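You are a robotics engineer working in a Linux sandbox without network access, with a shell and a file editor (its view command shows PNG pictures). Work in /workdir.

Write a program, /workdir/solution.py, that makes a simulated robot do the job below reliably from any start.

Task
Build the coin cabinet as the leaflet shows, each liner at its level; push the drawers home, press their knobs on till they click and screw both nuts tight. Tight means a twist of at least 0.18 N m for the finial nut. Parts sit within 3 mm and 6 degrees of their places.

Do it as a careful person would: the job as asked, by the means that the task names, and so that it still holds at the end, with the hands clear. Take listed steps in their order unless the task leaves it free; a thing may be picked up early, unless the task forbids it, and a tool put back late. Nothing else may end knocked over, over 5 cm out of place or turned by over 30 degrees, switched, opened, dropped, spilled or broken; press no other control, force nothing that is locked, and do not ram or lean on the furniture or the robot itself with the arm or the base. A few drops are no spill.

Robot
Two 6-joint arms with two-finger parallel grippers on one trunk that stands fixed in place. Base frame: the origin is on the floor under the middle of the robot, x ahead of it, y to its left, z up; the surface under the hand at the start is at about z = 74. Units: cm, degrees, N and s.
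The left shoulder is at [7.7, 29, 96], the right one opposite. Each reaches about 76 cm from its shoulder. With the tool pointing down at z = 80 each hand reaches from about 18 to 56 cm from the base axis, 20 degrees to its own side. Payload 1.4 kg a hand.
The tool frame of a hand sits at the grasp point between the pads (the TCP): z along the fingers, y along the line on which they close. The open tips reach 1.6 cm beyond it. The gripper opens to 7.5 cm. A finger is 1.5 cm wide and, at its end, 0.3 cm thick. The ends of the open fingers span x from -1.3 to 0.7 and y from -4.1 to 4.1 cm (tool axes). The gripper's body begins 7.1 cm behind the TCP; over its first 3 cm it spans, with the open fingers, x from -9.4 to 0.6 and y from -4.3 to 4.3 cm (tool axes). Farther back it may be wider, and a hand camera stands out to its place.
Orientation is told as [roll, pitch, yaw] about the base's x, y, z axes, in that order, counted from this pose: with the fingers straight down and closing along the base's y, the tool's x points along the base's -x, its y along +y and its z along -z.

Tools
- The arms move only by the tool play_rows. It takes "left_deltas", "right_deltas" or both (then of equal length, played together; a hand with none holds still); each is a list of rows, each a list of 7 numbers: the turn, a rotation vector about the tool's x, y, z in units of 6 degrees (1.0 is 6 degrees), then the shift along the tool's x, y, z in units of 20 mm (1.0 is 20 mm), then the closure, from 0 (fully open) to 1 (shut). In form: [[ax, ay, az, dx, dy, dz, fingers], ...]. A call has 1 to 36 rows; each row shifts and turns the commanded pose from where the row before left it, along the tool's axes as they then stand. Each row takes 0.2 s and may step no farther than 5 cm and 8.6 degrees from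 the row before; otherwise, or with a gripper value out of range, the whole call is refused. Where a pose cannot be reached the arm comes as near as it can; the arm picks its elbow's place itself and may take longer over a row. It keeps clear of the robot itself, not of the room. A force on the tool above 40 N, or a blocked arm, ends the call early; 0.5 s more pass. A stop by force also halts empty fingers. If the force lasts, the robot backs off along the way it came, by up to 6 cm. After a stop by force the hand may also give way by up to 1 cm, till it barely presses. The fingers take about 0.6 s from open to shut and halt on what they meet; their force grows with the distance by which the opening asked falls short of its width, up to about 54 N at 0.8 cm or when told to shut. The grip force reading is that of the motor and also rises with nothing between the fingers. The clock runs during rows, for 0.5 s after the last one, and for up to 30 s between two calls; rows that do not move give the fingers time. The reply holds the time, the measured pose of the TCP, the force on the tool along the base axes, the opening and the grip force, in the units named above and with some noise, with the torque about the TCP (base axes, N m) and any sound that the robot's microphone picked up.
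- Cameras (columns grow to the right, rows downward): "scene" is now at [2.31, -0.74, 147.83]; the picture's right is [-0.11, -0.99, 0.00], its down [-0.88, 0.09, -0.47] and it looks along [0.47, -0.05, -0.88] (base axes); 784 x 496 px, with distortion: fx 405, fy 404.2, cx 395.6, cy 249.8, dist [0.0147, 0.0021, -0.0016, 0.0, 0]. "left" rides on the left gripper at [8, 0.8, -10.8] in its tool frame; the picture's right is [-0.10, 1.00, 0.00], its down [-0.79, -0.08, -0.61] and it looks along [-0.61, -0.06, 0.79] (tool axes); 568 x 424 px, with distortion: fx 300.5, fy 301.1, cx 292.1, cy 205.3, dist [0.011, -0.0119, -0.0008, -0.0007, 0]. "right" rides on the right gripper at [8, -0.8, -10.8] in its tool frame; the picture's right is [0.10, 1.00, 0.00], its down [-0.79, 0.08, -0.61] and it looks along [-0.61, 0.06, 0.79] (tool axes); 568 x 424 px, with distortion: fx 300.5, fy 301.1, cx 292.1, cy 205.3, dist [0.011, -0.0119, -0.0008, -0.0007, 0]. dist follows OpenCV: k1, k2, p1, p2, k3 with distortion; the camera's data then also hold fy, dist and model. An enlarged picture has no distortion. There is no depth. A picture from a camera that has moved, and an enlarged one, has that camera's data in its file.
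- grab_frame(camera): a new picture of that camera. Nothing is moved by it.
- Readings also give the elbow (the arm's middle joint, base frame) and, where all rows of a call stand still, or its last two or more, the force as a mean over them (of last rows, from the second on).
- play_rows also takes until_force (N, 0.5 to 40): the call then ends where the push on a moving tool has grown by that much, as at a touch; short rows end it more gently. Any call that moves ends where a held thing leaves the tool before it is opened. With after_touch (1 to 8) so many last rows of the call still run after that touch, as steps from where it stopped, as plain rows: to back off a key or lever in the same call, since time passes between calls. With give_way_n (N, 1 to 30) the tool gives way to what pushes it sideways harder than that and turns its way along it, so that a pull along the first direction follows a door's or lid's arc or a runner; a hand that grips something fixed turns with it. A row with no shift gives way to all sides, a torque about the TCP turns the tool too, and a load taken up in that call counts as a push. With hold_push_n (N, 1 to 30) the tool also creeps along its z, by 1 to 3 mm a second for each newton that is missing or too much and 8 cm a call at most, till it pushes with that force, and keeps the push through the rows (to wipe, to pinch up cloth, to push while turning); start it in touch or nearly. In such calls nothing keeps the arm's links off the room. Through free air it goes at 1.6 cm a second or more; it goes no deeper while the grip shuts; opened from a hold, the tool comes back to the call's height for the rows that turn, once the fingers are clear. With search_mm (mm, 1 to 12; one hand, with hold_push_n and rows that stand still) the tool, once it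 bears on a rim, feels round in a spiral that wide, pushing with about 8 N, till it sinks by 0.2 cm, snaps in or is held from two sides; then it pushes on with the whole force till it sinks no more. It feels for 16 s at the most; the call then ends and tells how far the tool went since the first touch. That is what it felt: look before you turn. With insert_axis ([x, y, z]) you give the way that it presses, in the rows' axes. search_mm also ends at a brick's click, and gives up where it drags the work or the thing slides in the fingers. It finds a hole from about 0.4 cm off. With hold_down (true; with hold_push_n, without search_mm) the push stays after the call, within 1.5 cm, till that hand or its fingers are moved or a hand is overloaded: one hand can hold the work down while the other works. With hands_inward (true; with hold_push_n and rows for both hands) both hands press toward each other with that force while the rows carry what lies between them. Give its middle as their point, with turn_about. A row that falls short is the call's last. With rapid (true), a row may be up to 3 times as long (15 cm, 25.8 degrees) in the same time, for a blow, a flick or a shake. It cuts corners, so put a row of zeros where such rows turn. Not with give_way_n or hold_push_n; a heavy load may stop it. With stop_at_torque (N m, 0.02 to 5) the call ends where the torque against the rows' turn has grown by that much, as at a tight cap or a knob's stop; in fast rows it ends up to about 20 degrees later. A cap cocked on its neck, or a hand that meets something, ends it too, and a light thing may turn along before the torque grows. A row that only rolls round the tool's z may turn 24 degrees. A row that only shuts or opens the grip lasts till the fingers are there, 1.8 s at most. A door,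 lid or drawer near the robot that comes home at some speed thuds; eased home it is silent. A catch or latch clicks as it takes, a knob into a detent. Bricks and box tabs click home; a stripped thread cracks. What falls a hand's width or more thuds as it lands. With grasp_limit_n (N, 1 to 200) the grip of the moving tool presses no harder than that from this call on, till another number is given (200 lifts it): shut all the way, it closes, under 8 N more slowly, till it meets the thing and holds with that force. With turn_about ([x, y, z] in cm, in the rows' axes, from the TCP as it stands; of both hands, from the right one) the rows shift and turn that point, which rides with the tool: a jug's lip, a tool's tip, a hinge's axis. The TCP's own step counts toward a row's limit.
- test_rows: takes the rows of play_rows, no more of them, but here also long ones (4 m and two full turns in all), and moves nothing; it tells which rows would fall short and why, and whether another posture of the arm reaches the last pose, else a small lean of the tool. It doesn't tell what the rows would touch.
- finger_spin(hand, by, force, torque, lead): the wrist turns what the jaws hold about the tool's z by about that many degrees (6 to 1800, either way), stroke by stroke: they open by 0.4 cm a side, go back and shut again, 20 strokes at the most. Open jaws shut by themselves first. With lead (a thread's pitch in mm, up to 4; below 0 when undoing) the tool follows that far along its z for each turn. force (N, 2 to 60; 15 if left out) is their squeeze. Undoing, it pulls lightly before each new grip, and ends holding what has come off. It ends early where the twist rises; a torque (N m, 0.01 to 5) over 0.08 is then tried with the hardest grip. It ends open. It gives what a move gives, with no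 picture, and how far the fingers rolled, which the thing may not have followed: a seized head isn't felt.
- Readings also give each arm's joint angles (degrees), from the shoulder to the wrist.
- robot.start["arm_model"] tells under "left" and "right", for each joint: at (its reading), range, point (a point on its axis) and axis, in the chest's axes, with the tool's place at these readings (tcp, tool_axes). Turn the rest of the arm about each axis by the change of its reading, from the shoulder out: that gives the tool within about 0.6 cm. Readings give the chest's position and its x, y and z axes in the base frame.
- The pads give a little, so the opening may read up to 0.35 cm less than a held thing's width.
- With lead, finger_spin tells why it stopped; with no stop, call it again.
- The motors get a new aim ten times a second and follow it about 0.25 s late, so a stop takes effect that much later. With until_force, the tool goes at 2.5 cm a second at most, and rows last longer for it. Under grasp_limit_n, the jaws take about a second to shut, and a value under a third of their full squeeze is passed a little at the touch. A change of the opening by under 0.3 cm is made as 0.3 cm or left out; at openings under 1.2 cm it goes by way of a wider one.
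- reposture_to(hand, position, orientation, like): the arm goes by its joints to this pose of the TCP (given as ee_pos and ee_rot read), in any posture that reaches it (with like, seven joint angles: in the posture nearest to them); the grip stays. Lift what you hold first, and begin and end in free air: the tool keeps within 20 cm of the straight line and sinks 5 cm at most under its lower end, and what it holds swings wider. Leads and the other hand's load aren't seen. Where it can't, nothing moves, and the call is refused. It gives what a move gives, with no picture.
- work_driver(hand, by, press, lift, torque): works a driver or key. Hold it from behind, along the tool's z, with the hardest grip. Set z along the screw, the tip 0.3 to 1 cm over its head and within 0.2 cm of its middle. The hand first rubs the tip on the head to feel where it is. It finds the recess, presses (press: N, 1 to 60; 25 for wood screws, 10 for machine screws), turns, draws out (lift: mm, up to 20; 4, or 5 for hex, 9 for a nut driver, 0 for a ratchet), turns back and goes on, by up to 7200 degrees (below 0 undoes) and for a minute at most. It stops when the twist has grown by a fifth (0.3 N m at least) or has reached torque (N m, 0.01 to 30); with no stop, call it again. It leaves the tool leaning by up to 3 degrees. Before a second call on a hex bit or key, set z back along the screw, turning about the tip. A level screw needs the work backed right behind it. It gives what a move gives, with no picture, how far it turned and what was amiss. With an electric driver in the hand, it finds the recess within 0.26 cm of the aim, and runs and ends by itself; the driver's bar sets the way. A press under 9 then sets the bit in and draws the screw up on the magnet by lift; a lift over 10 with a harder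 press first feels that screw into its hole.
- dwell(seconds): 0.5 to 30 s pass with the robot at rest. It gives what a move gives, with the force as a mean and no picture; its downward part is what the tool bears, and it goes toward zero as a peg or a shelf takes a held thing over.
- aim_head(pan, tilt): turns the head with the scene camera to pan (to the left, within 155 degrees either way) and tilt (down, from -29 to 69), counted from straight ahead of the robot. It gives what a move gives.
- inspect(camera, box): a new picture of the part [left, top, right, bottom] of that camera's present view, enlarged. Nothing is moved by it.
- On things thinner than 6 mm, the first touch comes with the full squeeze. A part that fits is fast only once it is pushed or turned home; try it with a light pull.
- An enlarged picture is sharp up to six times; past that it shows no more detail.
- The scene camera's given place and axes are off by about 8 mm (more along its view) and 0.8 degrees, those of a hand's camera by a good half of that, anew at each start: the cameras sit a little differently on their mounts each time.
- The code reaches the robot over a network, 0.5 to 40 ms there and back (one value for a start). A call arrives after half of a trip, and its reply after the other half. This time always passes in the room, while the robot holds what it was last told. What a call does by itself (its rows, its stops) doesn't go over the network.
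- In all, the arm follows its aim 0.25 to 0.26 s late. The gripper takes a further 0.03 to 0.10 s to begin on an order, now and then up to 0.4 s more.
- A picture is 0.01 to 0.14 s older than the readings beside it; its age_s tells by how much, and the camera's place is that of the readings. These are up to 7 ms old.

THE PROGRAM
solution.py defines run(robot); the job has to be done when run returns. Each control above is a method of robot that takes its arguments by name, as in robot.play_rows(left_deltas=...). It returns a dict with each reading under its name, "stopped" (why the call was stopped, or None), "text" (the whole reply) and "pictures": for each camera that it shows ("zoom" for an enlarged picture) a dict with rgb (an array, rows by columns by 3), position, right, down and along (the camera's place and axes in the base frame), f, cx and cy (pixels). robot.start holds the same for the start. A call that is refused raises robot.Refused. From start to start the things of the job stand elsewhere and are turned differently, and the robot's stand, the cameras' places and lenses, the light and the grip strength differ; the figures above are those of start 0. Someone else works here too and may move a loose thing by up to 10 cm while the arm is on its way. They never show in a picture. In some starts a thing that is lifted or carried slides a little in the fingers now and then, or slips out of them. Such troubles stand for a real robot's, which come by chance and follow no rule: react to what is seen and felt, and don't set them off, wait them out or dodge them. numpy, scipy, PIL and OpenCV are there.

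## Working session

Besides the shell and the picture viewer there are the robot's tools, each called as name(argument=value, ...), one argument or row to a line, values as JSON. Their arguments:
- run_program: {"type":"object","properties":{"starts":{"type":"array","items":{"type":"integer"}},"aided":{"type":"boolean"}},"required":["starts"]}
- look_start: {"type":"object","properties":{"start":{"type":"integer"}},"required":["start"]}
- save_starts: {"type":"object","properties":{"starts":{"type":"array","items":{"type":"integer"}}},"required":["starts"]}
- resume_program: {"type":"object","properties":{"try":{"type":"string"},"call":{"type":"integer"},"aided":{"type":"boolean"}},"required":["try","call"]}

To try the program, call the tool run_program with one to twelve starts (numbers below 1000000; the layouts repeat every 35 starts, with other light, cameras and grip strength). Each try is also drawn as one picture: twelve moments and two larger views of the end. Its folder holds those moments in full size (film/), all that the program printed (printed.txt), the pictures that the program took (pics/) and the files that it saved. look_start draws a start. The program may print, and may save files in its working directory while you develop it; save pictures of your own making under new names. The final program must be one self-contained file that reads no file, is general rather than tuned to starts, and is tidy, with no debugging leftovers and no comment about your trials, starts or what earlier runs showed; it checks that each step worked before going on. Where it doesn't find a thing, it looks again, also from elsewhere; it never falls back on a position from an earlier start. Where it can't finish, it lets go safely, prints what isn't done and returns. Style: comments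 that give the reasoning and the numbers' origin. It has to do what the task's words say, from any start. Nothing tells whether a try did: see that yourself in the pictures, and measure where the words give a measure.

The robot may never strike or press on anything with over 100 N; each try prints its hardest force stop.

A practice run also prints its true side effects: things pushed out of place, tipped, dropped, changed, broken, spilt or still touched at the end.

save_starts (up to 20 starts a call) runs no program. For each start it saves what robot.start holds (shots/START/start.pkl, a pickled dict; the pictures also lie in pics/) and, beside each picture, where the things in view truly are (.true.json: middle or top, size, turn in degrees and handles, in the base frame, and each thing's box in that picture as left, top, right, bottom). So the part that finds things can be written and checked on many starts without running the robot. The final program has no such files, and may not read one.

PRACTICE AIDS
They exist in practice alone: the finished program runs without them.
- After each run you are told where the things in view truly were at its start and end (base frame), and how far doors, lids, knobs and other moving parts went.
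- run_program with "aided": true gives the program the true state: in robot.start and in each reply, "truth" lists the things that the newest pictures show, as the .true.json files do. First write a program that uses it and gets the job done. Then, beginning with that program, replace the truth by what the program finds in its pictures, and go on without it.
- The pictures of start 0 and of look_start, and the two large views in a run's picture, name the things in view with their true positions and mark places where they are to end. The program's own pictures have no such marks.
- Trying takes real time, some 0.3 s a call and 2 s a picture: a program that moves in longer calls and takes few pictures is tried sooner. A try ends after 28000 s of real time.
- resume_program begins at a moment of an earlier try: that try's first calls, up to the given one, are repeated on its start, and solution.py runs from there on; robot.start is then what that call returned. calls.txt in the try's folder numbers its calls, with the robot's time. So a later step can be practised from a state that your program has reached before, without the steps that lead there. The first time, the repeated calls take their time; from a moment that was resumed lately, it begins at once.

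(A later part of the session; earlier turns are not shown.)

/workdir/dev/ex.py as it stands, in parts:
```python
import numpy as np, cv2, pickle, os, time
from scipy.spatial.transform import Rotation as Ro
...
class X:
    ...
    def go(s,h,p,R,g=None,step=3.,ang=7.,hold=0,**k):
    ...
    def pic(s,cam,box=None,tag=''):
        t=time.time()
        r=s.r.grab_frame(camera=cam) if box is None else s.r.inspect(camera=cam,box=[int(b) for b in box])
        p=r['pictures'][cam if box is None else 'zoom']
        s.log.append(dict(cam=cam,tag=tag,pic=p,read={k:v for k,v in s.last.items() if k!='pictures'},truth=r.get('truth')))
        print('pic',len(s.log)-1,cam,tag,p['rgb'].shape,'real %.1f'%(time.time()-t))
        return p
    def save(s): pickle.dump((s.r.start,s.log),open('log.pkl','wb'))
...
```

run_program(
  starts=[0,1,2,3,4,5,6,7,8,9,10,11],
  aided=true,
)

```text
start 0: the program ran to its end; ended at 6 s after 16 calls; force stops 0; side effects: none; picture: runs/007_start0/film.png
truly, at the start (base frame, cm): cabinet plinth middle [51.1, -2.7, 82.0], turned -92.0 degrees; cabinet side middle [52.9, 35.8, 80.8], turned 179.0 degrees; cabinet side middle [52.6, 17.8, 80.8], turned 179.0 degrees; cabinet back middle [58.2, 26.8, 80.5], turned -91.0 degrees; coin drawer middle [31.9, 34.6, 75.9], turned -91.0 degrees; dime liner middle [42.1, -19.7, 75.7], turned -90.0 degrees; coin drawer middle [31.7, 19.6, 75.9], turned -91.0 degrees; cent liner middle [28.6, -13.6, 75.7], turned -116.0 degrees; coin drawer middle [44.3, 34.5, 75.9], turned -91.0 degrees; nickel liner middle [42.1, -32.7, 75.7], turned -90.0 degrees; coin drawer middle [44.1, 19.5, 75.9], turned -91.0 degrees; quarter liner middle [31.3, -32.7, 75.7], turned -90.0 degrees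; cabinet top middle [54.3, -22.3, 76.8], turned -90.0 degrees; name board middle [58.7, -39.0, 76.8], turned -90.0 degrees; drawer knob middle [30.6, -45.1, 75.7], turned -134.0 degrees; drawer knob middle [34.7, -42.7, 76.1], turned -90.0 degrees
truly, at the end (base frame, cm): cabinet plinth middle [51.1, -2.7, 82.0], turned -92.0 degrees; cabinet side middle [52.9, 35.8, 80.8], turned 179.0 degrees; cabinet side middle [52.6, 17.8, 80.8], turned 179.0 degrees; cabinet back middle [58.2, 26.8, 80.5], turned -91.0 degrees; coin drawer middle [31.9, 34.6, 75.9], turned -91.0 degrees; dime liner middle [42.1, -19.7, 75.7], turned -90.0 degrees; coin drawer middle [31.7, 19.6, 75.9], turned -91.0 degrees; cent liner middle [28.6, -13.6, 75.7], turned -116.0 degrees; coin drawer middle [44.3, 34.5, 75.9], turned -91.0 degrees; nickel liner middle [42.1, -32.7, 75.7], turned -90.0 degrees; coin drawer middle [44.1, 19.5, 75.9], turned -91.0 degrees; quarter liner middle [31.3, -32.7, 75.7], turned -90.0 degrees; cabinet top middle [54.3, -22.3, 76.8], turned -90.0 degrees; name board middle [58.7, -39.0, 76.8], turned -90.0 degrees; drawer knob middle [30.6, -45.1, 75.7], turned -134.0 degrees; drawer knob middle [34.7, -42.7, 76.1], turned -90.0 degrees
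left cmd [ 22.  48. 103.] [0. 0. 0.] err [-0.02  0.   -0.16] [0.4 0.1 0.3] F [-2.3, -2.4, -2.7] open 7.5 None rows 13 t 3.2 real 0.8
right cmd [ 20. -46. 103.] [0. 0. 0.] err [-0.32 -0.11 -0.08] [-0.4  0.  -0.3] F [2.5, -1.9, 1.5] open 7.5 None rows 3 t 4.3 real 0.3
pic 0 scene all (496, 784, 3) real 0.8
pic 1 scene tile (501, 784, 3) real 0.4
pic 2 scene tile (501, 784, 3) real 0.4
pic 3 scene tile (501, 784, 3) real 0.4
pic 4 scene tile (501, 784, 3) real 0.4
pic 5 scene tile (501, 784, 3) real 0.4
pic 6 scene tile (501, 784, 3) real 0.4
pic 7 scene tile (501, 784, 3) real 0.4
pic 8 scene tile (501, 784, 3) real 0.4
pic 9 scene tile (501, 784, 3) real 0.4
pic 10 scene tile (501, 784, 3) real 0.4
pic 11 scene tile (501, 784, 3) real 0.4
pic 12 scene tile (501, 784, 3) real 0.4

start 1: the program ran to its end; ended at 6 s after 16 calls; force stops 0; side effects: none; picture: runs/007_start1/film.png
truly, at the start (base frame, cm): cabinet plinth middle [58.1, -1.8, 82.0], turned -89.0 degrees; cabinet side middle [58.2, 36.0, 80.8], turned 180.0 degrees; cabinet side middle [58.2, 18.0, 80.8], turned -180.0 degrees; cabinet back middle [63.7, 27.0, 80.5], turned -90.0 degrees; coin drawer middle [37.3, 34.5, 75.9], turned -90.0 degrees; dime liner middle [46.2, -22.1, 75.7], turned 94.0 degrees; coin drawer middle [37.3, 19.5, 75.9], turned -90.0 degrees; cent liner middle [36.3, -19.7, 75.7], turned -90.0 degrees; coin drawer middle [49.7, 34.5, 75.9], turned -90.0 degrees; nickel liner middle [46.6, -34.8, 75.7], turned 93.0 degrees; coin drawer middle [49.7, 19.5, 75.9], turned -90.0 degrees; quarter liner middle [35.0, -34.3, 75.7], turned -107.0 degrees; cabinet top middle [59.3, -22.3, 76.8], turned -90.0 degrees; name board middle [63.7, -39.0, 76.8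], turned -90.0 degrees; drawer knob middle [34.5, -42.7, 76.1], turned -90.0 degrees; drawer knob middle [39.7, -42.7, 76.1], turned -90.0 degrees
truly, at the end (base frame, cm): cabinet plinth middle [58.1, -1.8, 82.0], turned -89.0 degrees; cabinet side middle [58.2, 36.0, 80.8], turned 180.0 degrees; cabinet side middle [58.2, 18.0, 80.8], turned -180.0 degrees; cabinet back middle [63.7, 27.0, 80.5], turned -90.0 degrees; coin drawer middle [37.3, 34.5, 75.9], turned -90.0 degrees; dime liner middle [46.2, -22.1, 75.7], turned 94.0 degrees; coin drawer middle [37.3, 19.5, 75.9], turned -90.0 degrees; cent liner middle [36.3, -19.7, 75.7], turned -90.0 degrees; coin drawer middle [49.7, 34.5, 75.9], turned -90.0 degrees; nickel liner middle [46.6, -34.8, 75.7], turned 93.0 degrees; coin drawer middle [49.7, 19.5, 75.9], turned -90.0 degrees; quarter liner middle [35.0, -34.3, 75.7], turned -107.0 degrees; cabinet top middle [59.3, -22.3, 76.8], turned -90.0 degrees; name board middle [63.7, -39.0, 76.8], turned -90.0 degrees; drawer knob middle [34.5, -42.7, 76.1], turned -90.0 degrees; drawer knob middle [39.7, -42.7, 76.1], turned -90.0 degrees
left cmd [ 22.  48. 103.] [0. 0. 0.] err [-0.07  0.09 -0.03] [0.4 0.2 0.3] F [-1.7, -1.4, -1.9] open 7.51 None rows 12 t 3.0 real 0.7
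right cmd [ 20. -46. 103.] [0. 0. 0.] err [-0.04 -0.03 -0.08] [-0.1  0.4 -0.3] F [0.1, 0.1, -2.0] open 7.51 None rows 3 t 4.1 real 0.3
pic 0 scene all (496, 784, 3) real 0.8
pic 1 scene tile (501, 784, 3) real 0.4
pic 2 scene tile (501, 784, 3) real 0.4
pic 3 scene tile (501, 784, 3) real 0.4
pic 4 scene tile (501, 784, 3) real 0.4
pic 5 scene tile (501, 784, 3) real 0.4
pic 6 scene tile (501, 784, 3) real 0.4
pic 7 scene tile (501, 784, 3) real 0.4
pic 8 scene tile (501, 784, 3) real 0.4
pic 9 scene tile (501, 784, 3) real 0.4
pic 10 scene tile (501, 784, 3) real 0.4
pic 11 scene tile (501, 784, 3) real 0.4
pic 12 scene tile (501, 784, 3) real 0.4

start 2: the program ran to its end; ended at 5 s after 16 calls; force stops 0; side effects: none; picture: runs/007_start2/film.png
truly, at the start (base frame, cm): cabinet plinth middle [39.9, 14.0, 82.0], turned -93.0 degrees; cabinet side middle [43.2, 51.0, 80.8], turned 180.0 degrees; cabinet side middle [43.2, 33.0, 80.8], turned -180.0 degrees; cabinet back middle [48.7, 42.0, 80.5], turned -90.0 degrees; coin drawer middle [22.3, 49.5, 75.9], turned -90.0 degrees; dime liner middle [32.1, -4.7, 75.7], turned -90.0 degrees; coin drawer middle [22.3, 34.5, 75.9], turned -90.0 degrees; cent liner middle [21.0, -3.6, 75.7], turned 6.0 degrees; coin drawer middle [34.7, 49.5, 75.9], turned -90.0 degrees; nickel liner middle [32.1, -17.7, 75.7], turned -90.0 degrees; coin drawer middle [34.7, 34.5, 75.9], turned -90.0 degrees; quarter liner middle [21.3, -17.7, 75.7], turned -90.0 degrees; cabinet top middle [44.3, -7.3, 76.8], turned -90.0 degrees; name board middle [48.7, -24.0, 76.8], turned -90.0 degrees; drawer knob middle [19.5, -27.7, 76.1], turned -90.0 degrees; drawer knob middle [33.6, -26.1, 75.8], turned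 126.0 degrees
truly, at the end (base frame, cm): cabinet plinth middle [39.9, 14.0, 82.0], turned -93.0 degrees; cabinet side middle [43.2, 51.0, 80.8], turned 180.0 degrees; cabinet side middle [43.2, 33.0, 80.8], turned -180.0 degrees; cabinet back middle [48.7, 42.0, 80.5], turned -90.0 degrees; coin drawer middle [22.3, 49.5, 75.9], turned -90.0 degrees; dime liner middle [32.1, -4.7, 75.7], turned -90.0 degrees; coin drawer middle [22.3, 34.5, 75.9], turned -90.0 degrees; cent liner middle [21.0, -3.6, 75.7], turned 6.0 degrees; coin drawer middle [34.7, 49.5, 75.9], turned -90.0 degrees; nickel liner middle [32.1, -17.7, 75.7], turned -90.0 degrees; coin drawer middle [34.7, 34.5, 75.9], turned -90.0 degrees; quarter liner middle [21.3, -17.7, 75.7], turned -90.0 degrees; cabinet top middle [44.3, -7.3, 76.8], turned -90.0 degrees; name board middle [48.7, -24.0, 76.8], turned -90.0 degrees; drawer knob middle [19.5, -27.7, 76.1], turned -90.0 degrees; drawer knob middle [33.6, -26.1, 75.8], turned 126.0 degrees
left cmd [ 22.  48. 103.] [0. 0. 0.] err [-0.05  0.06  0.04] [0.4 0.2 0.3] F [-2.3, -1.3, -2.2] open 7.5 None rows 7 t 2.0 real 0.5
   EXTRA {'the right forearm leant on something, up to 20 N': '', 'stops so far': 1, 'stopped in row 6 (right hand)': 'the arm was blocked (forearm on something outside); the commanded pose is now the measured one'}
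right cmd [ 20. -46. 103.] [0. 0. 0.] err [ 3.89  4.08 -2.64] [0.69 1.   0.69] F [-0.8, 1.5, 1.0] open 7.5 stopped in row 6 (right hand): the arm was blocked (forearm on something outside); the commanded pose is now the measured one rows 6 t 3.5 real 0.5
pic 0 scene all (496, 784, 3) real 0.6
pic 1 scene tile (501, 784, 3) real 0.4
pic 2 scene tile (501, 784, 3) real 0.4
pic 3 scene tile (501, 784, 3) real 0.4
pic 4 scene tile (501, 784, 3) real 0.4
pic 5 scene tile (501, 784, 3) real 0.4
pic 6 scene tile (501, 784, 3) real 0.5
pic 7 scene tile (501, 784, 3) real 0.5
pic 8 scene tile (501, 784, 3) real 0.5
pic 9 scene tile (501, 784, 3) real 0.5
pic 10 scene tile (501, 784, 3) real 0.6
pic 11 scene tile (501, 784, 3) real 0.6
pic 12 scene tile (501, 784, 3) real 0.5

start 3: the program ran to its end; ended at 8 s after 16 calls; force stops 0; side effects: none; picture: runs/007_start3/film.png
truly, at the start (base frame, cm): cabinet plinth middle [52.6, -1.6, 82.0], turned -84.0 degrees; cabinet side middle [53.2, 36.0, 80.8], turned 180.0 degrees; cabinet side middle [53.2, 18.0, 80.8], turned -180.0 degrees; cabinet back middle [58.7, 27.0, 80.5], turned -90.0 degrees; coin drawer middle [32.3, 34.5, 75.9], turned -90.0 degrees; dime liner middle [42.1, -19.7, 75.7], turned -90.0 degrees; coin drawer middle [32.3, 19.5, 75.9], turned -90.0 degrees; cent liner middle [28.0, -14.9, 75.7], turned -6.0 degrees; coin drawer middle [44.7, 34.5, 75.9], turned -90.0 degrees; nickel liner middle [42.1, -32.7, 75.7], turned -90.0 degrees; coin drawer middle [44.7, 19.5, 75.9], turned -90.0 degrees; quarter liner middle [31.3, -32.7, 75.7], turned -90.0 degrees; cabinet top middle [54.3, -22.3, 76.8], turned -90.0 degrees; name board middle [58.7, -39.0, 76.8], turned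 -90.0 degrees; drawer knob middle [29.5, -42.7, 76.1], turned -90.0 degrees; drawer knob middle [35.7, -40.3, 75.7], turned 171.0 degrees
truly, at the end (base frame, cm): cabinet plinth middle [52.6, -1.6, 82.0], turned -84.0 degrees; cabinet side middle [53.2, 36.0, 80.8], turned 180.0 degrees; cabinet side middle [53.2, 18.0, 80.8], turned -180.0 degrees; cabinet back middle [58.7, 27.0, 80.5], turned -90.0 degrees; coin drawer middle [32.3, 34.5, 75.9], turned -90.0 degrees; dime liner middle [42.1, -19.7, 75.7], turned -90.0 degrees; coin drawer middle [32.3, 19.5, 75.9], turned -90.0 degrees; cent liner middle [28.0, -14.9, 75.7], turned -6.0 degrees; coin drawer middle [44.7, 34.5, 75.9], turned -90.0 degrees; nickel liner middle [42.1, -32.7, 75.7], turned -90.0 degrees; coin drawer middle [44.7, 19.5, 75.9], turned -90.0 degrees; quarter liner middle [31.3, -32.7, 75.7], turned -90.0 degrees; cabinet top middle [54.3, -22.3, 76.8], turned -90.0 degrees; name board middle [58.7, -39.0, 76.8], turned -90.0 degrees; drawer knob middle [29.5, -42.7, 76.1], turned -90.0 degrees; drawer knob middle [35.7, -40.3, 75.7], turned 171.0 degrees
left cmd [ 22.  48. 103.] [0. 0. 0.] err [ 0.06 -0.1  -0.15] [ 0.4 -0.1  0.2] F [-2.5, -2.4, -3.2] open 7.5 None rows 13 t 3.2 real 0.9
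right cmd [ 20. -46. 103.] [0. 0. 0.] err [-0.12 -0.26 -0.05] [-0.5 -0.1 -0.3] F [-1.1, 2.0, -1.9] open 7.5 None rows 11 t 5.9 real 0.7
pic 0 scene all (496, 784, 3) real 0.7
pic 1 scene tile (501, 784, 3) real 0.6
pic 2 scene tile (501, 784, 3) real 0.7
pic 3 scene tile (501, 784, 3) real 0.6
pic 4 scene tile (501, 784, 3) real 0.7
pic 5 scene tile (501, 784, 3) real 0.7
pic 6 scene tile (501, 784, 3) real 0.6
pic 7 scene tile (501, 784, 3) real 0.6
pic 8 scene tile (501, 784, 3) real 0.7
pic 9 scene tile (501, 784, 3) real 0.6
pic 10 scene tile (501, 784, 3) real 0.6
pic 11 scene tile (501, 784, 3) real 0.6
pic 12 scene tile (501, 784, 3) real 0.5

start 4: the program ran to its end; ended at 5 s after 16 calls; force stops 0; side effects: none; picture: runs/007_start4/film.png
truly, at the start (base frame, cm): cabinet plinth middle [49.1, 15.3, 82.0], turned -89.0 degrees; cabinet side middle [53.2, 51.0, 80.8], turned -180.0 degrees; cabinet side middle [53.2, 33.0, 80.8], turned -180.0 degrees; cabinet back middle [58.7, 42.0, 80.5], turned -90.0 degrees; coin drawer middle [32.3, 49.5, 75.9], turned -90.0 degrees; dime liner middle [42.1, -4.7, 75.7], turned -90.0 degrees; coin drawer middle [32.3, 34.5, 75.9], turned -90.0 degrees; cent liner middle [31.6, -0.6, 75.7], turned -75.0 degrees; coin drawer middle [44.7, 49.5, 75.9], turned -90.0 degrees; nickel liner middle [42.1, -17.7, 75.7], turned -90.0 degrees; coin drawer middle [44.7, 34.5, 75.9], turned -90.0 degrees; quarter liner middle [30.2, -17.4, 75.7], turned 24.0 degrees; cabinet top middle [54.3, -7.3, 76.8], turned -90.0 degrees; name board middle [58.7, -24.0, 76.8], turned -90.0 degrees; drawer knob middle [29.5, -27.7, 76.1], turned -90.0 degrees; drawer knob middle [34.7, -27.7, 76.1], turned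 -90.0 degrees
truly, at the end (base frame, cm): cabinet plinth middle [49.1, 15.3, 82.0], turned -89.0 degrees; cabinet side middle [53.2, 51.0, 80.8], turned -180.0 degrees; cabinet side middle [53.2, 33.0, 80.8], turned -180.0 degrees; cabinet back middle [58.7, 42.0, 80.5], turned -90.0 degrees; coin drawer middle [32.3, 49.5, 75.9], turned -90.0 degrees; dime liner middle [42.1, -4.7, 75.7], turned -90.0 degrees; coin drawer middle [32.3, 34.5, 75.9], turned -90.0 degrees; cent liner middle [31.6, -0.6, 75.7], turned -75.0 degrees; coin drawer middle [44.7, 49.5, 75.9], turned -90.0 degrees; nickel liner middle [42.1, -17.7, 75.7], turned -90.0 degrees; coin drawer middle [44.7, 34.5, 75.9], turned -90.0 degrees; quarter liner middle [30.2, -17.4, 75.7], turned 24.0 degrees; cabinet top middle [54.3, -7.3, 76.8], turned -90.0 degrees; name board middle [58.7, -24.0, 76.8], turned -90.0 degrees; drawer knob middle [29.5, -27.7, 76.1], turned -90.0 degrees; drawer knob middle [34.7, -27.7, 76.1], turned -90.0 degrees
left cmd [ 22.  48. 103.] [0. 0. 0.] err [-0.08 -0.02 -0.06] [0.3 0.2 0.2] F [-3.2, -2.3, -3.0] open 7.5 None rows 7 t 2.0 real 0.6
   EXTRA {'the right forearm leant on something, up to 12 N': '', 'stops so far': 1, 'stopped in row 4 (right hand)': 'the arm was blocked; the commanded pose is now the measured one'}
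right cmd [ 20. -46. 103.] [0. 0. 0.] err [ 5.62  3.92 -3.79] [-0.6  0.8  0.1] F [2.4, -1.4, 1.2] open 7.5 stopped in row 4 (right hand): the arm was blocked; the commanded pose is now the measured one rows 5 t 3.2 real 0.4
pic 0 scene all (496, 784, 3) real 0.6
pic 1 scene tile (501, 784, 3) real 0.5
pic 2 scene tile (501, 784, 3) real 0.5
pic 3 scene tile (501, 784, 3) real 0.4
pic 4 scene tile (501, 784, 3) real 0.4
pic 5 scene tile (501, 784, 3) real 0.4
pic 6 scene tile (501, 784, 3) real 0.4
pic 7 scene tile (501, 784, 3) real 0.4
pic 8 scene tile (501, 784, 3) real 0.4
pic 9 scene tile (501, 784, 3) real 0.5
pic 10 scene tile (501, 784, 3) real 0.5
pic 11 scene tile (501, 784, 3) real 0.6
pic 12 scene tile (501, 784, 3) real 0.6

start 5: the program ran to its end; ended at 6 s after 16 calls; force stops 0; side effects: none; picture: runs/007_start5/film.png
truly, at the start (base frame, cm): cabinet plinth middle [52.7, -3.8, 82.0], turned -88.0 degrees; cabinet side middle [53.2, 31.0, 80.8], turned -180.0 degrees; cabinet side middle [53.2, 13.0, 80.8], turned -180.0 degrees; cabinet back middle [58.7, 22.0, 80.5], turned -90.0 degrees; coin drawer middle [32.3, 29.5, 75.9], turned -90.0 degrees; dime liner middle [42.1, -24.7, 75.7], turned -90.0 degrees; coin drawer middle [32.3, 14.5, 75.9], turned -90.0 degrees; cent liner middle [31.3, -24.7, 75.7], turned -90.0 degrees; coin drawer middle [44.7, 29.5, 75.9], turned -90.0 degrees; nickel liner middle [42.1, -37.7, 75.7], turned -90.0 degrees; coin drawer middle [44.7, 14.5, 75.9], turned -90.0 degrees; quarter liner middle [31.3, -37.7, 75.7], turned -90.0 degrees; cabinet top middle [54.3, -27.3, 76.8], turned -90.0 degrees; name board middle [58.7, -44.0, 76.8], turned -90.0 degrees; drawer knob middle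 [54.4, -43.9, 75.7], turned 140.0 degrees; drawer knob middle [49.9, -44.3, 75.7], turned -69.0 degrees
truly, at the end (base frame, cm): cabinet plinth middle [52.7, -3.8, 82.0], turned -88.0 degrees; cabinet side middle [53.2, 31.0, 80.8], turned -180.0 degrees; cabinet side middle [53.2, 13.0, 80.8], turned -180.0 degrees; cabinet back middle [58.7, 22.0, 80.5], turned -90.0 degrees; coin drawer middle [32.3, 29.5, 75.9], turned -90.0 degrees; dime liner middle [42.1, -24.7, 75.7], turned -90.0 degrees; coin drawer middle [32.3, 14.5, 75.9], turned -90.0 degrees; cent liner middle [31.3, -24.7, 75.7], turned -90.0 degrees; coin drawer middle [44.7, 29.5, 75.9], turned -90.0 degrees; nickel liner middle [42.1, -37.7, 75.7], turned -90.0 degrees; coin drawer middle [44.7, 14.5, 75.9], turned -90.0 degrees; quarter liner middle [31.3, -37.7, 75.7], turned -90.0 degrees; cabinet top middle [54.3, -27.3, 76.8], turned -90.0 degrees; name board middle [58.7, -44.0, 76.8], turned -90.0 degrees; drawer knob middle [54.4, -43.9, 75.7], turned 140.0 degrees; drawer knob middle [49.9, -44.3, 75.7], turned -69.0 degrees
left cmd [ 22.  48. 103.] [0. 0. 0.] err [ 0.03  0.21 -0.01] [ 0.2 -0.1  0.2] F [-1.7, -2.2, -2.7] open 7.49 None rows 14 t 3.4 real 0.9
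right cmd [ 20. -46. 103.] [0. 0. 0.] err [ 0.06  0.   -0.18] [-0.2  0.  -0.2] F [0.8, 0.5, -1.8] open 7.49 None rows 3 t 4.5 real 0.3
pic 0 scene all (496, 784, 3) real 0.8
pic 1 scene tile (501, 784, 3) real 0.5
pic 2 scene tile (501, 784, 3) real 0.5
pic 3 scene tile (501, 784, 3) real 0.5
pic 4 scene tile (501, 784, 3) real 0.4
pic 5 scene tile (501, 784, 3) real 0.5
pic 6 scene tile (501, 784, 3) real 0.4
pic 7 scene tile (501, 784, 3) real 0.4
pic 8 scene tile (501, 784, 3) real 0.4
pic 9 scene tile (501, 784, 3) real 0.4
pic 10 scene tile (501, 784, 3) real 0.6
pic 11 scene tile (501, 784, 3) real 0.6
pic 12 scene tile (501, 784, 3) real 0.5

start 6: the program ran to its end; ended at 6 s after 16 calls; force stops 0; side effects: none; picture: runs/007_start6/film.png
truly, at the start (base frame, cm): cabinet plinth middle [51.8, 9.2, 82.0], turned -95.0 degrees; cabinet side middle [53.2, 46.0, 80.8], turned -180.0 degrees; cabinet side middle [53.2, 28.0, 80.8], turned -180.0 degrees; cabinet back middle [58.7, 37.0, 80.5], turned -90.0 degrees; coin drawer middle [32.3, 44.5, 75.9], turned -90.0 degrees; dime liner middle [41.7, -8.8, 75.7], turned -88.0 degrees; coin drawer middle [32.3, 29.5, 75.9], turned -90.0 degrees; cent liner middle [30.9, -9.2, 75.7], turned -88.0 degrees; coin drawer middle [44.7, 44.5, 75.9], turned -90.0 degrees; nickel liner middle [42.2, -21.8, 75.7], turned -88.0 degrees; coin drawer middle [44.7, 29.5, 75.9], turned -90.0 degrees; quarter liner middle [31.4, -22.2, 75.7], turned -88.0 degrees; cabinet top middle [54.0, -11.0, 76.8], turned -88.0 degrees; name board middle [59.0, -27.5, 76.8], turned -88.0 degrees; drawer knob middle [32.5, -32.0, 75.7], turned -7.0 degrees; drawer knob middle [35.1, -32.0, 76.1], turned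 -88.0 degrees
truly, at the end (base frame, cm): cabinet plinth middle [51.8, 9.2, 82.0], turned -95.0 degrees; cabinet side middle [53.2, 46.0, 80.8], turned -180.0 degrees; cabinet side middle [53.2, 28.0, 80.8], turned -180.0 degrees; cabinet back middle [58.7, 37.0, 80.5], turned -90.0 degrees; coin drawer middle [32.3, 44.5, 75.9], turned -90.0 degrees; dime liner middle [41.7, -8.8, 75.7], turned -88.0 degrees; coin drawer middle [32.3, 29.5, 75.9], turned -90.0 degrees; cent liner middle [30.9, -9.2, 75.7], turned -88.0 degrees; coin drawer middle [44.7, 44.5, 75.9], turned -90.0 degrees; nickel liner middle [42.2, -21.8, 75.7], turned -88.0 degrees; coin drawer middle [44.7, 29.5, 75.9], turned -90.0 degrees; quarter liner middle [31.4, -22.2, 75.7], turned -88.0 degrees; cabinet top middle [54.0, -11.0, 76.8], turned -88.0 degrees; name board middle [59.0, -27.5, 76.8], turned -88.0 degrees; drawer knob middle [32.5, -32.0, 75.7], turned -7.0 degrees; drawer knob middle [35.1, -32.0, 76.1], turned -88.0 degrees
left cmd [ 22.  48. 103.] [0. 0. 0.] err [-0.18  0.19  0.19] [ 0.5 -0.1  0.3] F [-2.8, -1.9, -1.4] open 7.5 None rows 10 t 2.6 real 0.8
   EXTRA {'the right forearm leant on something, up to 17 N': ''}
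right cmd [ 20. -46. 103.] [0. 0. 0.] err [-0.42  0.73 -0.05] [1.09 1.81 0.68] F [6.7, 9.4, -2.5] open 7.5 None rows 5 t 4.1 real 0.5
pic 0 scene all (496, 784, 3) real 0.8
pic 1 scene tile (501, 784, 3) real 0.4
pic 2 scene tile (501, 784, 3) real 0.4
pic 3 scene tile (501, 784, 3) real 0.4
pic 4 scene tile (501, 784, 3) real 0.4
pic 5 scene tile (501, 784, 3) real 0.4
pic 6 scene tile (501, 784, 3) real 0.4
pic 7 scene tile (501, 784, 3) real 0.4
pic 8 scene tile (501, 784, 3) real 0.4
pic 9 scene tile (501, 784, 3) real 0.4
pic 10 scene tile (501, 784, 3) real 0.4
pic 11 scene tile (501, 784, 3) real 0.4
pic 12 scene tile (501, 784, 3) real 0.4

start 7: the program ran to its end; ended at 6 s after 16 calls; force stops 0; side effects: none; picture: runs/007_start7/film.png
truly, at the start (base frame, cm): cabinet plinth middle [49.8, 3.0, 82.0], turned -77.0 degrees; cabinet side middle [53.2, 41.0, 80.8], turned 180.0 degrees; cabinet side middle [53.2, 23.0, 80.8], turned -180.0 degrees; cabinet back middle [58.7, 32.0, 80.5], turned -90.0 degrees; coin drawer middle [32.3, 39.5, 75.9], turned -90.0 degrees; dime liner middle [42.1, -14.7, 75.7], turned -90.0 degrees; coin drawer middle [32.3, 24.5, 75.9], turned -90.0 degrees; cent liner middle [27.8, -8.7, 75.7], turned 74.0 degrees; coin drawer middle [44.7, 39.5, 75.9], turned -90.0 degrees; nickel liner middle [42.1, -27.7, 75.7], turned -90.0 degrees; coin drawer middle [44.7, 24.5, 75.9], turned -90.0 degrees; quarter liner middle [28.4, -26.7, 75.7], turned 86.0 degrees; cabinet top middle [54.3, -17.3, 76.8], turned -90.0 degrees; name board middle [58.7, -34.0, 76.8], turned -90.0 degrees; drawer knob middle [29.5, -37.7, 76.1], turned -90.0 degrees; drawer knob middle [36.9, -37.5, 75.7], turned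 54.0 degrees
truly, at the end (base frame, cm): cabinet plinth middle [49.8, 3.0, 82.0], turned -77.0 degrees; cabinet side middle [53.2, 41.0, 80.8], turned 180.0 degrees; cabinet side middle [53.2, 23.0, 80.8], turned -180.0 degrees; cabinet back middle [58.7, 32.0, 80.5], turned -90.0 degrees; coin drawer middle [32.3, 39.5, 75.9], turned -90.0 degrees; dime liner middle [42.1, -14.7, 75.7], turned -90.0 degrees; coin drawer middle [32.3, 24.5, 75.9], turned -90.0 degrees; cent liner middle [27.8, -8.7, 75.7], turned 74.0 degrees; coin drawer middle [44.7, 39.5, 75.9], turned -90.0 degrees; nickel liner middle [42.1, -27.7, 75.7], turned -90.0 degrees; coin drawer middle [44.7, 24.5, 75.9], turned -90.0 degrees; quarter liner middle [28.4, -26.7, 75.7], turned 86.0 degrees; cabinet top middle [54.3, -17.3, 76.8], turned -90.0 degrees; name board middle [58.7, -34.0, 76.8], turned -90.0 degrees; drawer knob middle [29.5, -37.7, 76.1], turned -90.0 degrees; drawer knob middle [36.9, -37.5, 75.7], turned 54.0 degrees
left cmd [ 22.  48. 103.] [0. 0. 0.] err [-0.14 -0.05 -0.02] [0.3 0.  0.3] F [-2.3, -1.4, -1.8] open 7.5 None rows 12 t 3.0 real 0.9
right cmd [ 20. -46. 103.] [0. 0. 0.] err [ 0.06 -0.15  0.05] [-0.5 -0.1 -0.5] F [2.0, -1.2, 1.1] open 7.5 None rows 3 t 4.1 real 0.4
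pic 0 scene all (496, 784, 3) real 0.7
pic 1 scene tile (501, 784, 3) real 0.4
pic 2 scene tile (501, 784, 3) real 0.4
pic 3 scene tile (501, 784, 3) real 0.4
pic 4 scene tile (501, 784, 3) real 0.4
pic 5 scene tile (501, 784, 3) real 0.4
pic 6 scene tile (501, 784, 3) real 0.4
pic 7 scene tile (501, 784, 3) real 0.4
pic 8 scene tile (501, 784, 3) real 0.4
pic 9 scene tile (501, 784, 3) real 0.4
pic 10 scene tile (501, 784, 3) real 0.4
pic 11 scene tile (501, 784, 3) real 0.4
pic 12 scene tile (501, 784, 3) real 0.4

start 8: the program ran to its end; ended at 6 s after 16 calls; force stops 0; side effects: none; picture: runs/007_start8/film.png
truly, at the start (base frame, cm): cabinet plinth middle [52.9, 3.7, 82.0], turned -81.0 degrees; cabinet side middle [53.2, 41.0, 80.8], turned -180.0 degrees; cabinet side middle [53.2, 23.0, 80.8], turned -180.0 degrees; cabinet back middle [58.7, 32.0, 80.5], turned -90.0 degrees; coin drawer middle [32.3, 39.5, 75.9], turned -90.0 degrees; dime liner middle [42.1, -14.7, 75.7], turned -90.0 degrees; coin drawer middle [32.3, 24.5, 75.9], turned -90.0 degrees; cent liner middle [31.3, -14.7, 75.7], turned -90.0 degrees; coin drawer middle [44.7, 39.5, 75.9], turned -90.0 degrees; nickel liner middle [41.9, -26.4, 75.7], turned -91.0 degrees; coin drawer middle [44.7, 24.5, 75.9], turned -90.0 degrees; quarter liner middle [31.3, -27.7, 75.7], turned -90.0 degrees; cabinet top middle [54.3, -17.3, 76.8], turned -90.0 degrees; name board middle [58.7, -34.0, 76.8], turned -90.0 degrees; drawer knob middle [29.5, -37.7, 76.1], turned -90.0 degrees; drawer knob middle [32.9, -36.2, 75.7], turned -90.0 degrees
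truly, at the end (base frame, cm): cabinet plinth middle [52.9, 3.7, 82.0], turned -81.0 degrees; cabinet side middle [53.2, 41.0, 80.8], turned -180.0 degrees; cabinet side middle [53.2, 23.0, 80.8], turned -180.0 degrees; cabinet back middle [58.7, 32.0, 80.5], turned -90.0 degrees; coin drawer middle [32.3, 39.5, 75.9], turned -90.0 degrees; dime liner middle [42.1, -14.7, 75.7], turned -90.0 degrees; coin drawer middle [32.3, 24.5, 75.9], turned -90.0 degrees; cent liner middle [31.3, -14.7, 75.7], turned -90.0 degrees; coin drawer middle [44.7, 39.5, 75.9], turned -90.0 degrees; nickel liner middle [41.9, -26.4, 75.7], turned -91.0 degrees; coin drawer middle [44.7, 24.5, 75.9], turned -90.0 degrees; quarter liner middle [31.3, -27.7, 75.7], turned -90.0 degrees; cabinet top middle [54.3, -17.3, 76.8], turned -90.0 degrees; name board middle [58.7, -34.0, 76.8], turned -90.0 degrees; drawer knob middle [29.5, -37.7, 76.1], turned -90.0 degrees; drawer knob middle [32.9, -36.2, 75.7], turned -90.0 degrees
left cmd [ 22.  48. 103.] [0. 0. 0.] err [-0.17  0.11  0.11] [0.3 0.2 0.2] F [-0.7, -1.5, -1.1] open 7.5 None rows 12 t 3.0 real 0.9
right cmd [ 20. -46. 103.] [0. 0. 0.] err [-0.05 -0.04  0.02] [-0.2  0.1 -0.1] F [1.3, -0.8, -0.7] open 7.5 None rows 3 t 4.1 real 0.4
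pic 0 scene all (496, 784, 3) real 0.8
pic 1 scene tile (501, 784, 3) real 0.4
pic 2 scene tile (501, 784, 3) real 0.4
pic 3 scene tile (501, 784, 3) real 0.4
pic 4 scene tile (501, 784, 3) real 0.5
pic 5 scene tile (501, 784, 3) real 0.5
pic 6 scene tile (501, 784, 3) real 0.5
pic 7 scene tile (501, 784, 3) real 0.5
pic 8 scene tile (501, 784, 3) real 0.5
pic 9 scene tile (501, 784, 3) real 0.6
pic 10 scene tile (501, 784, 3) real 0.5
pic 11 scene tile (501, 784, 3) real 0.4
pic 12 scene tile (501, 784, 3) real 0.4

start 9: the program ran to its end; ended at 8 s after 16 calls; force stops 0; side effects: none; picture: runs/007_start9/film.png
truly, at the start (base frame, cm): cabinet plinth middle [49.4, 4.3, 82.0], turned 92.0 degrees; cabinet side middle [48.2, 41.0, 80.8], turned 180.0 degrees; cabinet side middle [48.2, 23.0, 80.8], turned -180.0 degrees; cabinet back middle [53.7, 32.0, 80.5], turned -90.0 degrees; coin drawer middle [27.3, 39.5, 75.9], turned -90.0 degrees; dime liner middle [37.1, -14.7, 75.7], turned -90.0 degrees; coin drawer middle [27.3, 24.5, 75.9], turned -90.0 degrees; cent liner middle [23.6, -15.3, 75.7], turned 95.0 degrees; coin drawer middle [39.7, 39.5, 75.9], turned -90.0 degrees; nickel liner middle [37.1, -27.7, 75.7], turned -90.0 degrees; coin drawer middle [39.7, 24.5, 75.9], turned -90.0 degrees; quarter liner middle [23.8, -29.8, 75.7], turned -15.0 degrees; cabinet top middle [49.3, -17.3, 76.8], turned -90.0 degrees; name board middle [53.7, -34.0, 76.8], turned -90.0 degrees; drawer knob middle [24.5, -37.7, 76.1], turned -90.0 degrees; drawer knob middle [33.3, -36.3, 75.8], turned 128.0 degrees
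truly, at the end (base frame, cm): cabinet plinth middle [49.4, 4.3, 82.0], turned 92.0 degrees; cabinet side middle [48.2, 41.0, 80.8], turned 180.0 degrees; cabinet side middle [48.2, 23.0, 80.8], turned -180.0 degrees; cabinet back middle [53.7, 32.0, 80.5], turned -90.0 degrees; coin drawer middle [27.3, 39.5, 75.9], turned -90.0 degrees; dime liner middle [37.1, -14.7, 75.7], turned -90.0 degrees; coin drawer middle [27.3, 24.5, 75.9], turned -90.0 degrees; cent liner middle [23.6, -15.3, 75.7], turned 95.0 degrees; coin drawer middle [39.7, 39.5, 75.9], turned -90.0 degrees; nickel liner middle [37.1, -27.7, 75.7], turned -90.0 degrees; coin drawer middle [39.7, 24.5, 75.9], turned -90.0 degrees; quarter liner middle [23.8, -29.8, 75.7], turned -15.0 degrees; cabinet top middle [49.3, -17.3, 76.8], turned -90.0 degrees; name board middle [53.7, -34.0, 76.8], turned -90.0 degrees; drawer knob middle [24.5, -37.7, 76.1], turned -90.0 degrees; drawer knob middle [33.3, -36.3, 75.8], turned 128.0 degrees
left cmd [ 22.  48. 103.] [0. 0. 0.] err [-0.05  0.09  0.01] [0.2 0.1 0.3] F [-2.3, -1.9, -1.8] open 7.5 None rows 12 t 3.0 real 0.8
right cmd [ 20. -46. 103.] [0. 0. 0.] err [-0.06 -0.1   0.04] [-0.3 -0.1 -0.4] F [-2.3, 1.9, -2.6] open 7.5 None rows 13 t 6.1 real 0.9
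pic 0 scene all (496, 784, 3) real 0.7
pic 1 scene tile (501, 784, 3) real 0.6
pic 2 scene tile (501, 784, 3) real 0.6
pic 3 scene tile (501, 784, 3) real 0.6
pic 4 scene tile (501, 784, 3) real 0.6
pic 5 scene tile (501, 784, 3) real 0.6
pic 6 scene tile (501, 784, 3) real 0.6
pic 7 scene tile (501, 784, 3) real 0.6
pic 8 scene tile (501, 784, 3) real 0.7
pic 9 scene tile (501, 784, 3) real 0.6
pic 10 scene tile (501, 784, 3) real 0.6
pic 11 scene tile (501, 784, 3) real 0.6
pic 12 scene tile (501, 784, 3) real 0.5

start 10: the program ran to its end; ended at 5 s after 16 calls; force stops 0; side effects: none; picture: runs/007_start10/film.png
truly, at the start (base frame, cm): cabinet plinth middle [49.1, 7.7, 82.0], turned 169.0 degrees; cabinet side middle [53.2, 46.0, 80.8], turned -180.0 degrees; cabinet side middle [53.2, 28.0, 80.8], turned -180.0 degrees; cabinet back middle [58.7, 37.0, 80.5], turned -90.0 degrees; coin drawer middle [32.3, 44.5, 75.9], turned -90.0 degrees; dime liner middle [42.1, -9.7, 75.7], turned -90.0 degrees; coin drawer middle [32.3, 29.5, 75.9], turned -90.0 degrees; cent liner middle [31.0, -3.6, 75.7], turned 73.0 degrees; coin drawer middle [44.7, 44.5, 75.9], turned -90.0 degrees; nickel liner middle [42.1, -22.7, 75.7], turned -90.0 degrees; coin drawer middle [44.7, 29.5, 75.9], turned -90.0 degrees; quarter liner middle [31.3, -22.7, 75.7], turned -90.0 degrees; cabinet top middle [54.3, -12.3, 76.8], turned -90.0 degrees; name board middle [58.7, -29.0, 76.8], turned -90.0 degrees; drawer knob middle [29.5, -32.7, 76.1], turned -90.0 degrees; drawer knob middle [36.2, -30.4, 75.7], turned 45.0 degrees
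truly, at the end (base frame, cm): cabinet plinth middle [49.1, 7.7, 82.0], turned 169.0 degrees; cabinet side middle [53.2, 46.0, 80.8], turned -180.0 degrees; cabinet side middle [53.2, 28.0, 80.8], turned -180.0 degrees; cabinet back middle [58.7, 37.0, 80.5], turned -90.0 degrees; coin drawer middle [32.3, 44.5, 75.9], turned -90.0 degrees; dime liner middle [42.1, -9.7, 75.7], turned -90.0 degrees; coin drawer middle [32.3, 29.5, 75.9], turned -90.0 degrees; cent liner middle [31.0, -3.6, 75.7], turned 73.0 degrees; coin drawer middle [44.7, 44.5, 75.9], turned -90.0 degrees; nickel liner middle [42.1, -22.7, 75.7], turned -90.0 degrees; coin drawer middle [44.7, 29.5, 75.9], turned -90.0 degrees; quarter liner middle [31.3, -22.7, 75.7], turned -90.0 degrees; cabinet top middle [54.3, -12.3, 76.8], turned -90.0 degrees; name board middle [58.7, -29.0, 76.8], turned -90.0 degrees; drawer knob middle [29.5, -32.7, 76.1], turned -90.0 degrees; drawer knob middle [36.2, -30.4, 75.7], turned 45.0 degrees
left cmd [ 22.  48. 103.] [0. 0. 0.] err [-0.11 -0.03  0.07] [0.1 0.2 0.1] F [-2.2, -2.4, -3.0] open 7.51 None rows 9 t 2.4 real 0.6
right cmd [ 20. -46. 103.] [0. 0. 0.] err [ 0.11  0.01 -0.14] [0.  0.3 0. ] F [0.5, -0.5, -1.2] open 7.51 None rows 5 t 3.9 real 0.4
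pic 0 scene all (496, 784, 3) real 0.7
pic 1 scene tile (501, 784, 3) real 0.6
pic 2 scene tile (501, 784, 3) real 0.6
pic 3 scene tile (501, 784, 3) real 0.6
pic 4 scene tile (501, 784, 3) real 0.6
pic 5 scene tile (501, 784, 3) real 0.7
pic 6 scene tile (501, 784, 3) real 0.6
pic 7 scene tile (501, 784, 3) real 0.6
pic 8 scene tile (501, 784, 3) real 0.6
pic 9 scene tile (501, 784, 3) real 0.6
pic 10 scene tile (501, 784, 3) real 0.6
pic 11 scene tile (501, 784, 3) real 0.6
pic 12 scene tile (501, 784, 3) real 0.6

start 11: the program ran to its end; ended at 6 s after 16 calls; force stops 0; side effects: none; picture: runs/007_start11/film.png
truly, at the start (base frame, cm): cabinet plinth middle [46.1, 9.8, 82.0], turned -89.0 degrees; cabinet side middle [48.2, 46.0, 80.8], turned 180.0 degrees; cabinet side middle [48.2, 28.0, 80.8], turned -180.0 degrees; cabinet back middle [53.7, 37.0, 80.5], turned -90.0 degrees; coin drawer middle [27.3, 44.5, 75.9], turned -90.0 degrees; dime liner middle [34.9, -8.5, 75.7], turned 114.0 degrees; coin drawer middle [27.3, 29.5, 75.9], turned -90.0 degrees; cent liner middle [23.0, -6.6, 75.7], turned -98.0 degrees; coin drawer middle [39.7, 44.5, 75.9], turned -90.0 degrees; nickel liner middle [37.1, -22.7, 75.7], turned -90.0 degrees; coin drawer middle [39.7, 29.5, 75.9], turned -90.0 degrees; quarter liner middle [24.7, -24.6, 75.7], turned 160.0 degrees; cabinet top middle [49.3, -12.3, 76.8], turned -90.0 degrees; name board middle [53.7, -29.0, 76.8], turned -90.0 degrees; drawer knob middle [24.5, -32.7, 76.1], turned -90.0 degrees; drawer knob middle [50.2, -27.0, 75.7], turned 97.0 degrees
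truly, at the end (base frame, cm): cabinet plinth middle [46.1, 9.8, 82.0], turned -89.0 degrees; cabinet side middle [48.2, 46.0, 80.8], turned 180.0 degrees; cabinet side middle [48.2, 28.0, 80.8], turned -180.0 degrees; cabinet back middle [53.7, 37.0, 80.5], turned -90.0 degrees; coin drawer middle [27.3, 44.5, 75.9], turned -90.0 degrees; dime liner middle [34.9, -8.5, 75.7], turned 114.0 degrees; coin drawer middle [27.3, 29.5, 75.9], turned -90.0 degrees; cent liner middle [23.0, -6.6, 75.7], turned -98.0 degrees; coin drawer middle [39.7, 44.5, 75.9], turned -90.0 degrees; nickel liner middle [37.1, -22.7, 75.7], turned -90.0 degrees; coin drawer middle [39.7, 29.5, 75.9], turned -90.0 degrees; quarter liner middle [24.7, -24.6, 75.7], turned 160.0 degrees; cabinet top middle [49.3, -12.3, 76.8], turned -90.0 degrees; name board middle [53.7, -29.0, 76.8], turned -90.0 degrees; drawer knob middle [24.5, -32.7, 76.1], turned -90.0 degrees; drawer knob middle [50.2, -27.0, 75.7], turned 97.0 degrees
left cmd [ 22.  48. 103.] [0. 0. 0.] err [ 0.14  0.03 -0.07] [0.3 0.1 0.4] F [-1.8, -2.6, -2.3] open 7.5 None rows 9 t 2.4 real 0.6
   EXTRA {'the right forearm leant on something, up to 26 N': '', 'stops so far': 1, 'stopped in row 4 (right hand)': 'the arm was blocked (forearm on something outside); the commanded pose is now the measured one'}
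right cmd [ 20. -46. 103.] [0. 0. 0.] err [ 0.61  0.52 -0.44] [-0.3  0.7 -0.2] F [0.2, -0.5, 0.2] open 7.5 stopped in row 4 (right hand): the arm was blocked (forearm on something outside); the commanded pose is now the measured one rows 4 t 3.9 real 0.4
pic 0 scene all (496, 784, 3) real 0.9
pic 1 scene tile (501, 784, 3) real 0.5
pic 2 scene tile (501, 784, 3) real 0.6
pic 3 scene tile (501, 784, 3) real 0.7
pic 4 scene tile (501, 784, 3) real 0.6
pic 5 scene tile (501, 784, 3) real 0.7
pic 6 scene tile (501, 784, 3) real 0.6
pic 7 scene tile (501, 784, 3) real 0.6
pic 8 scene tile (501, 784, 3) real 0.6
pic 9 scene tile (501, 784, 3) real 0.6
pic 10 scene tile (501, 784, 3) real 0.5
pic 11 scene tile (501, 784, 3) real 0.4
pic 12 scene tile (501, 784, 3) real 0.4
```

```bash
cd /workdir; sed -i 's/^import numpy as np, cv2, pickle, os, time/import numpy as np, cv2, pickle, os, time\n_f=open("dbg.txt","w")\ndef print(*a): _f.write(" ".join(map(str,a))+"\\n"); _f.flush()/' dev/ex.py; cat dev/ex.py > solution.py; cat >> solution.py <<'E'
def run(robot):
    x=X(robot)
    x.go('right',[26,-36,108],[0,-25,0])
    x.go('left',[22,46,108],[0,-25,0])
    x.last=robot.aim_head(pan=0,tilt=58)
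    p=x.pic('scene',tag='all')
    for cx in range(110,784-80,170):
        for cy in (150,250,350):
            x.pic('scene',[cx-98,cy-62,cx+98,cy+62],tag='tile')
    for l in x.log: l['pic']['rgb']=cv2.imencode('.jpg',l['pic']['rgb'],[1,97])[1]
    x.save()
E
python3 - <<'E'
import pickle
for s in (0,1,7):
    d=pickle.load(open(f'/workdir/shots/{s}/start.pkl','rb'))
    m=d['arm_model']['right']; print(m['at'],m['point'],m['tcp'],d['chest position'],d['right_ee_pos'])
import json
for s in range(35):
    T=json.load(open(f'/workdir/shots/{s}/pics/000_scene.true.json'))['things']
    d=pickle.load(open(f'/workdir/shots/{s}/start.pkl','rb'))
    g=lambda n:[(t['centre'][:2],t['yaw']) for t in T if t['name']==n]
    print(s,g('cabinet plinth'),g('cabinet back'),g('cabinet top'),[round(v) for v in d['left_ee_pos']+d['right_ee_pos']],round(d['pictures']['scene']['f']),round(d['pictures']['left']['f']))
E
```

```text
[-30.4, 5.62, 0.0, 91.76, 82.39, 90.45, -30.14] [[6.0, -30.0, -4.09], [7.73, -31.01, 0.0], [7.73, -31.01, 0.0], [9.95, -32.32, 26.27], [31.58, -45.0, 29.08], [35.01, -47.02, 21.69], [31.6, -45.05, 18.15]] [27.19, -45.15, 5.05] [0.01, -0.01, 95.99] [27.2, -45.13, 101.06]
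[-33.77, 4.65, 0.0, 103.85, 71.46, 90.45, -33.47] [[6.0, -30.0, -4.09], [7.66, -31.11, 0.0], [7.66, -31.11, 0.0], [9.44, -32.3, 26.31], [30.34, -46.27, 24.23], [33.62, -48.47, 16.83], [30.33, -46.3, 13.3]] [25.88, -46.37, 0.22] [-0.01, 0.0, 96.0] [25.87, -46.36, 96.23]
[-28.06, 4.93, 0.0, 92.89, 81.97, 90.43, -27.66] [[6.0, -30.0, -4.09], [7.77, -30.94, 0.0], [7.77, -30.94, 0.0], [9.77, -32.01, 26.3], [31.91, -43.81, 28.91], [35.41, -45.68, 21.53], [31.93, -43.85, 17.98]] [27.52, -43.93, 4.88] [0.01, -0.0, 95.99] [27.51, -43.95, 100.87]
0 [([51.1, -2.7], -92.0)] [([58.2, 26.8], -91.0)] [([54.3, -22.3], -90.0)] [31, 12, 96, 27, -45, 101] 405 300
1 [([58.1, -1.8], -89.0)] [([63.7, 27.0], -90.0)] [([59.3, -22.3], -90.0)] [30, 14, 96, 26, -46, 96] 397 300
2 [([39.9, 14.0], -93.0)] [([48.7, 42.0], -90.0)] [([44.3, -7.3], -90.0)] [29, 30, 103, 31, -37, 96] 389 300
3 [([52.6, -1.6], -84.0)] [([58.7, 27.0], -90.0)] [([54.3, -22.3], -90.0)] [30, 13, 96, 35, -18, 96] 307 300
4 [([49.1, 15.3], -89.0)] [([58.7, 42.0], -90.0)] [([54.3, -7.3], -90.0)] [30, 33, 96, 30, -39, 96] 404 300
5 [([52.7, -3.8], -88.0)] [([58.7, 22.0], -90.0)] [([54.3, -27.3], -90.0)] [32, 8, 96, 24, -48, 96] 289 300
6 [([51.8, 9.2], -95.0)] [([58.7, 37.0], -90.0)] [([54.0, -11.0], -88.0)] [36, 23, 96, 29, -41, 96] 402 300
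7 [([49.8, 3.0], -77.0)] [([58.7, 32.0], -90.0)] [([54.3, -17.3], -90.0)] [31, 13, 101, 28, -44, 101] 358 300
8 [([52.9, 3.7], -81.0)] [([58.7, 32.0], -90.0)] [([54.3, -17.3], -90.0)] [35, 18, 96, 28, -44, 100] 346 300
9 [([49.4, 4.3], 92.0)] [([53.7, 32.0], -90.0)] [([49.3, -17.3], -90.0)] [30, 14, 96, 31, -12, 96] 356 300
10 [([49.1, 7.7], 169.0)] [([58.7, 37.0], -90.0)] [([54.3, -12.3], -90.0)] [37, 29, 96, 29, -41, 96] 350 300
11 [([46.1, 9.8], -89.0)] [([53.7, 37.0], -90.0)] [([49.3, -12.3], -90.0)] [31, 25, 96, 29, -41, 99] 342 300
12 [([55.8, -1.0], 72.0)] [([63.7, 27.0], -90.0)] [([59.3, -22.3], -90.0)] [31, 13, 96, 26, -46, 101] 310 300
13 [([50.5, 8.3], 17.0)] [([58.7, 37.0], -90.0)] [([53.2, -12.4], -89.0)] [31, 25, 100, 32, -9, 96] 346 300
14 [([43.9, 4.6], -96.0)] [([53.7, 32.0], -90.0)] [([49.3, -17.3], -90.0)] [29, 17, 102, 28, -44, 96] 310 300
15 [([50.7, -6.6], 79.0)] [] [([54.3, -27.3], -90.0)] [27, 6, 99, 36, -24, 96] 373 300
16 [([56.6, 14.0], -99.0)] [([63.7, 42.0], -90.0)] [([59.3, -7.3], -90.0)] [31, 24, 103, 30, -39, 96] 401 300
17 [([46.3, -3.0], -93.0)] [([53.6, 26.5], -89.0)] [([49.3, -22.3], -90.0)] [31, 13, 99, 25, -11, 102] 297 300
18 [([51.2, 11.6], -173.0)] [([58.7, 42.0], -90.0)] [([54.3, -7.3], -90.0)] [31, 25, 96, 30, -39, 96] 403 300
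19 [([46.3, 15.1], -99.0)] [([53.7, 42.0], -90.0)] [([49.3, -7.3], -90.0)] [32, 27, 96, 30, -38, 96] 320 300
20 [([43.2, 3.9], -89.0)] [([53.8, 31.9], -89.0)] [([49.3, -17.3], -90.0)] [35, 18, 96, 32, -10, 96] 354 300
21 [([54.8, -7.0], -86.0)] [([63.7, 22.0], -90.0)] [([59.3, -27.3], -90.0)] [32, 11, 96, 24, -48, 96] 385 300
22 [([47.2, -1.9], -97.0)] [([53.5, 27.0], -91.0)] [([49.3, -22.3], -90.0)] [30, 14, 96, 26, -46, 96] 351 300
23 [([55.2, 9.1], -102.0)] [([63.7, 37.0], -90.0)] [([59.3, -12.3], -90.0)] [31, 25, 96, 29, -42, 96] 331 300
24 [([45.0, 14.5], -21.0)] [([53.7, 42.0], -90.0)] [([48.3, -6.5], -87.0)] [27, 29, 96, 31, -37, 96] 310 300
25 [([55.4, 9.0], -105.0)] [([63.7, 37.0], -90.0)] [([59.3, -12.3], -90.0)] [34, 20, 96, 29, -42, 99] 339 300
26 [([50.5, -7.2], -11.0)] [([58.7, 22.0], -90.0)] [([54.3, -27.3], -90.0)] [26, 7, 100, 33, -21, 96] 303 300
27 [([43.6, 9.3], -113.0)] [([53.7, 37.0], -90.0)] [([49.3, -12.3], -90.0)] [32, 24, 100, 29, -41, 96] 364 300
28 [([49.0, 0.0], 22.0)] [([58.7, 27.0], -90.0)] [([54.3, -22.3], -90.0)] [30, 15, 96, 26, -46, 96] 311 300
29 [([58.3, 10.4], -95.0)] [([63.7, 37.0], -90.0)] [([59.3, -12.3], -90.0)] [31, 24, 99, 29, -42, 99] 378 300
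30 [([49.8, 15.6], -94.0)] [([58.7, 42.0], -90.0)] [([54.3, -7.3], -90.0)] [33, 35, 96, 30, -39, 96] 376 300
31 [([49.1, 8.5], 176.0)] [([58.3, 36.6], -90.0)] [([54.3, -12.3], -90.0)] [34, 20, 96, 32, -8, 96] 287 300
32 [([45.6, 4.1], -75.0)] [([53.7, 32.0], -90.0)] [([49.3, -17.3], -90.0)] [35, 18, 96, 28, -44, 96] 400 300
33 [([54.2, -4.9], -156.0)] [([63.7, 22.0], -90.0)] [([59.3, -27.3], -90.0)] [31, 12, 99, 24, -48, 103] 342 300
34 [([54.2, 8.4], -103.0)] [([63.7, 37.0], -90.0)] [([59.3, -12.3], -90.0)] [29, 17, 100, 29, -42, 96] 400 300
```

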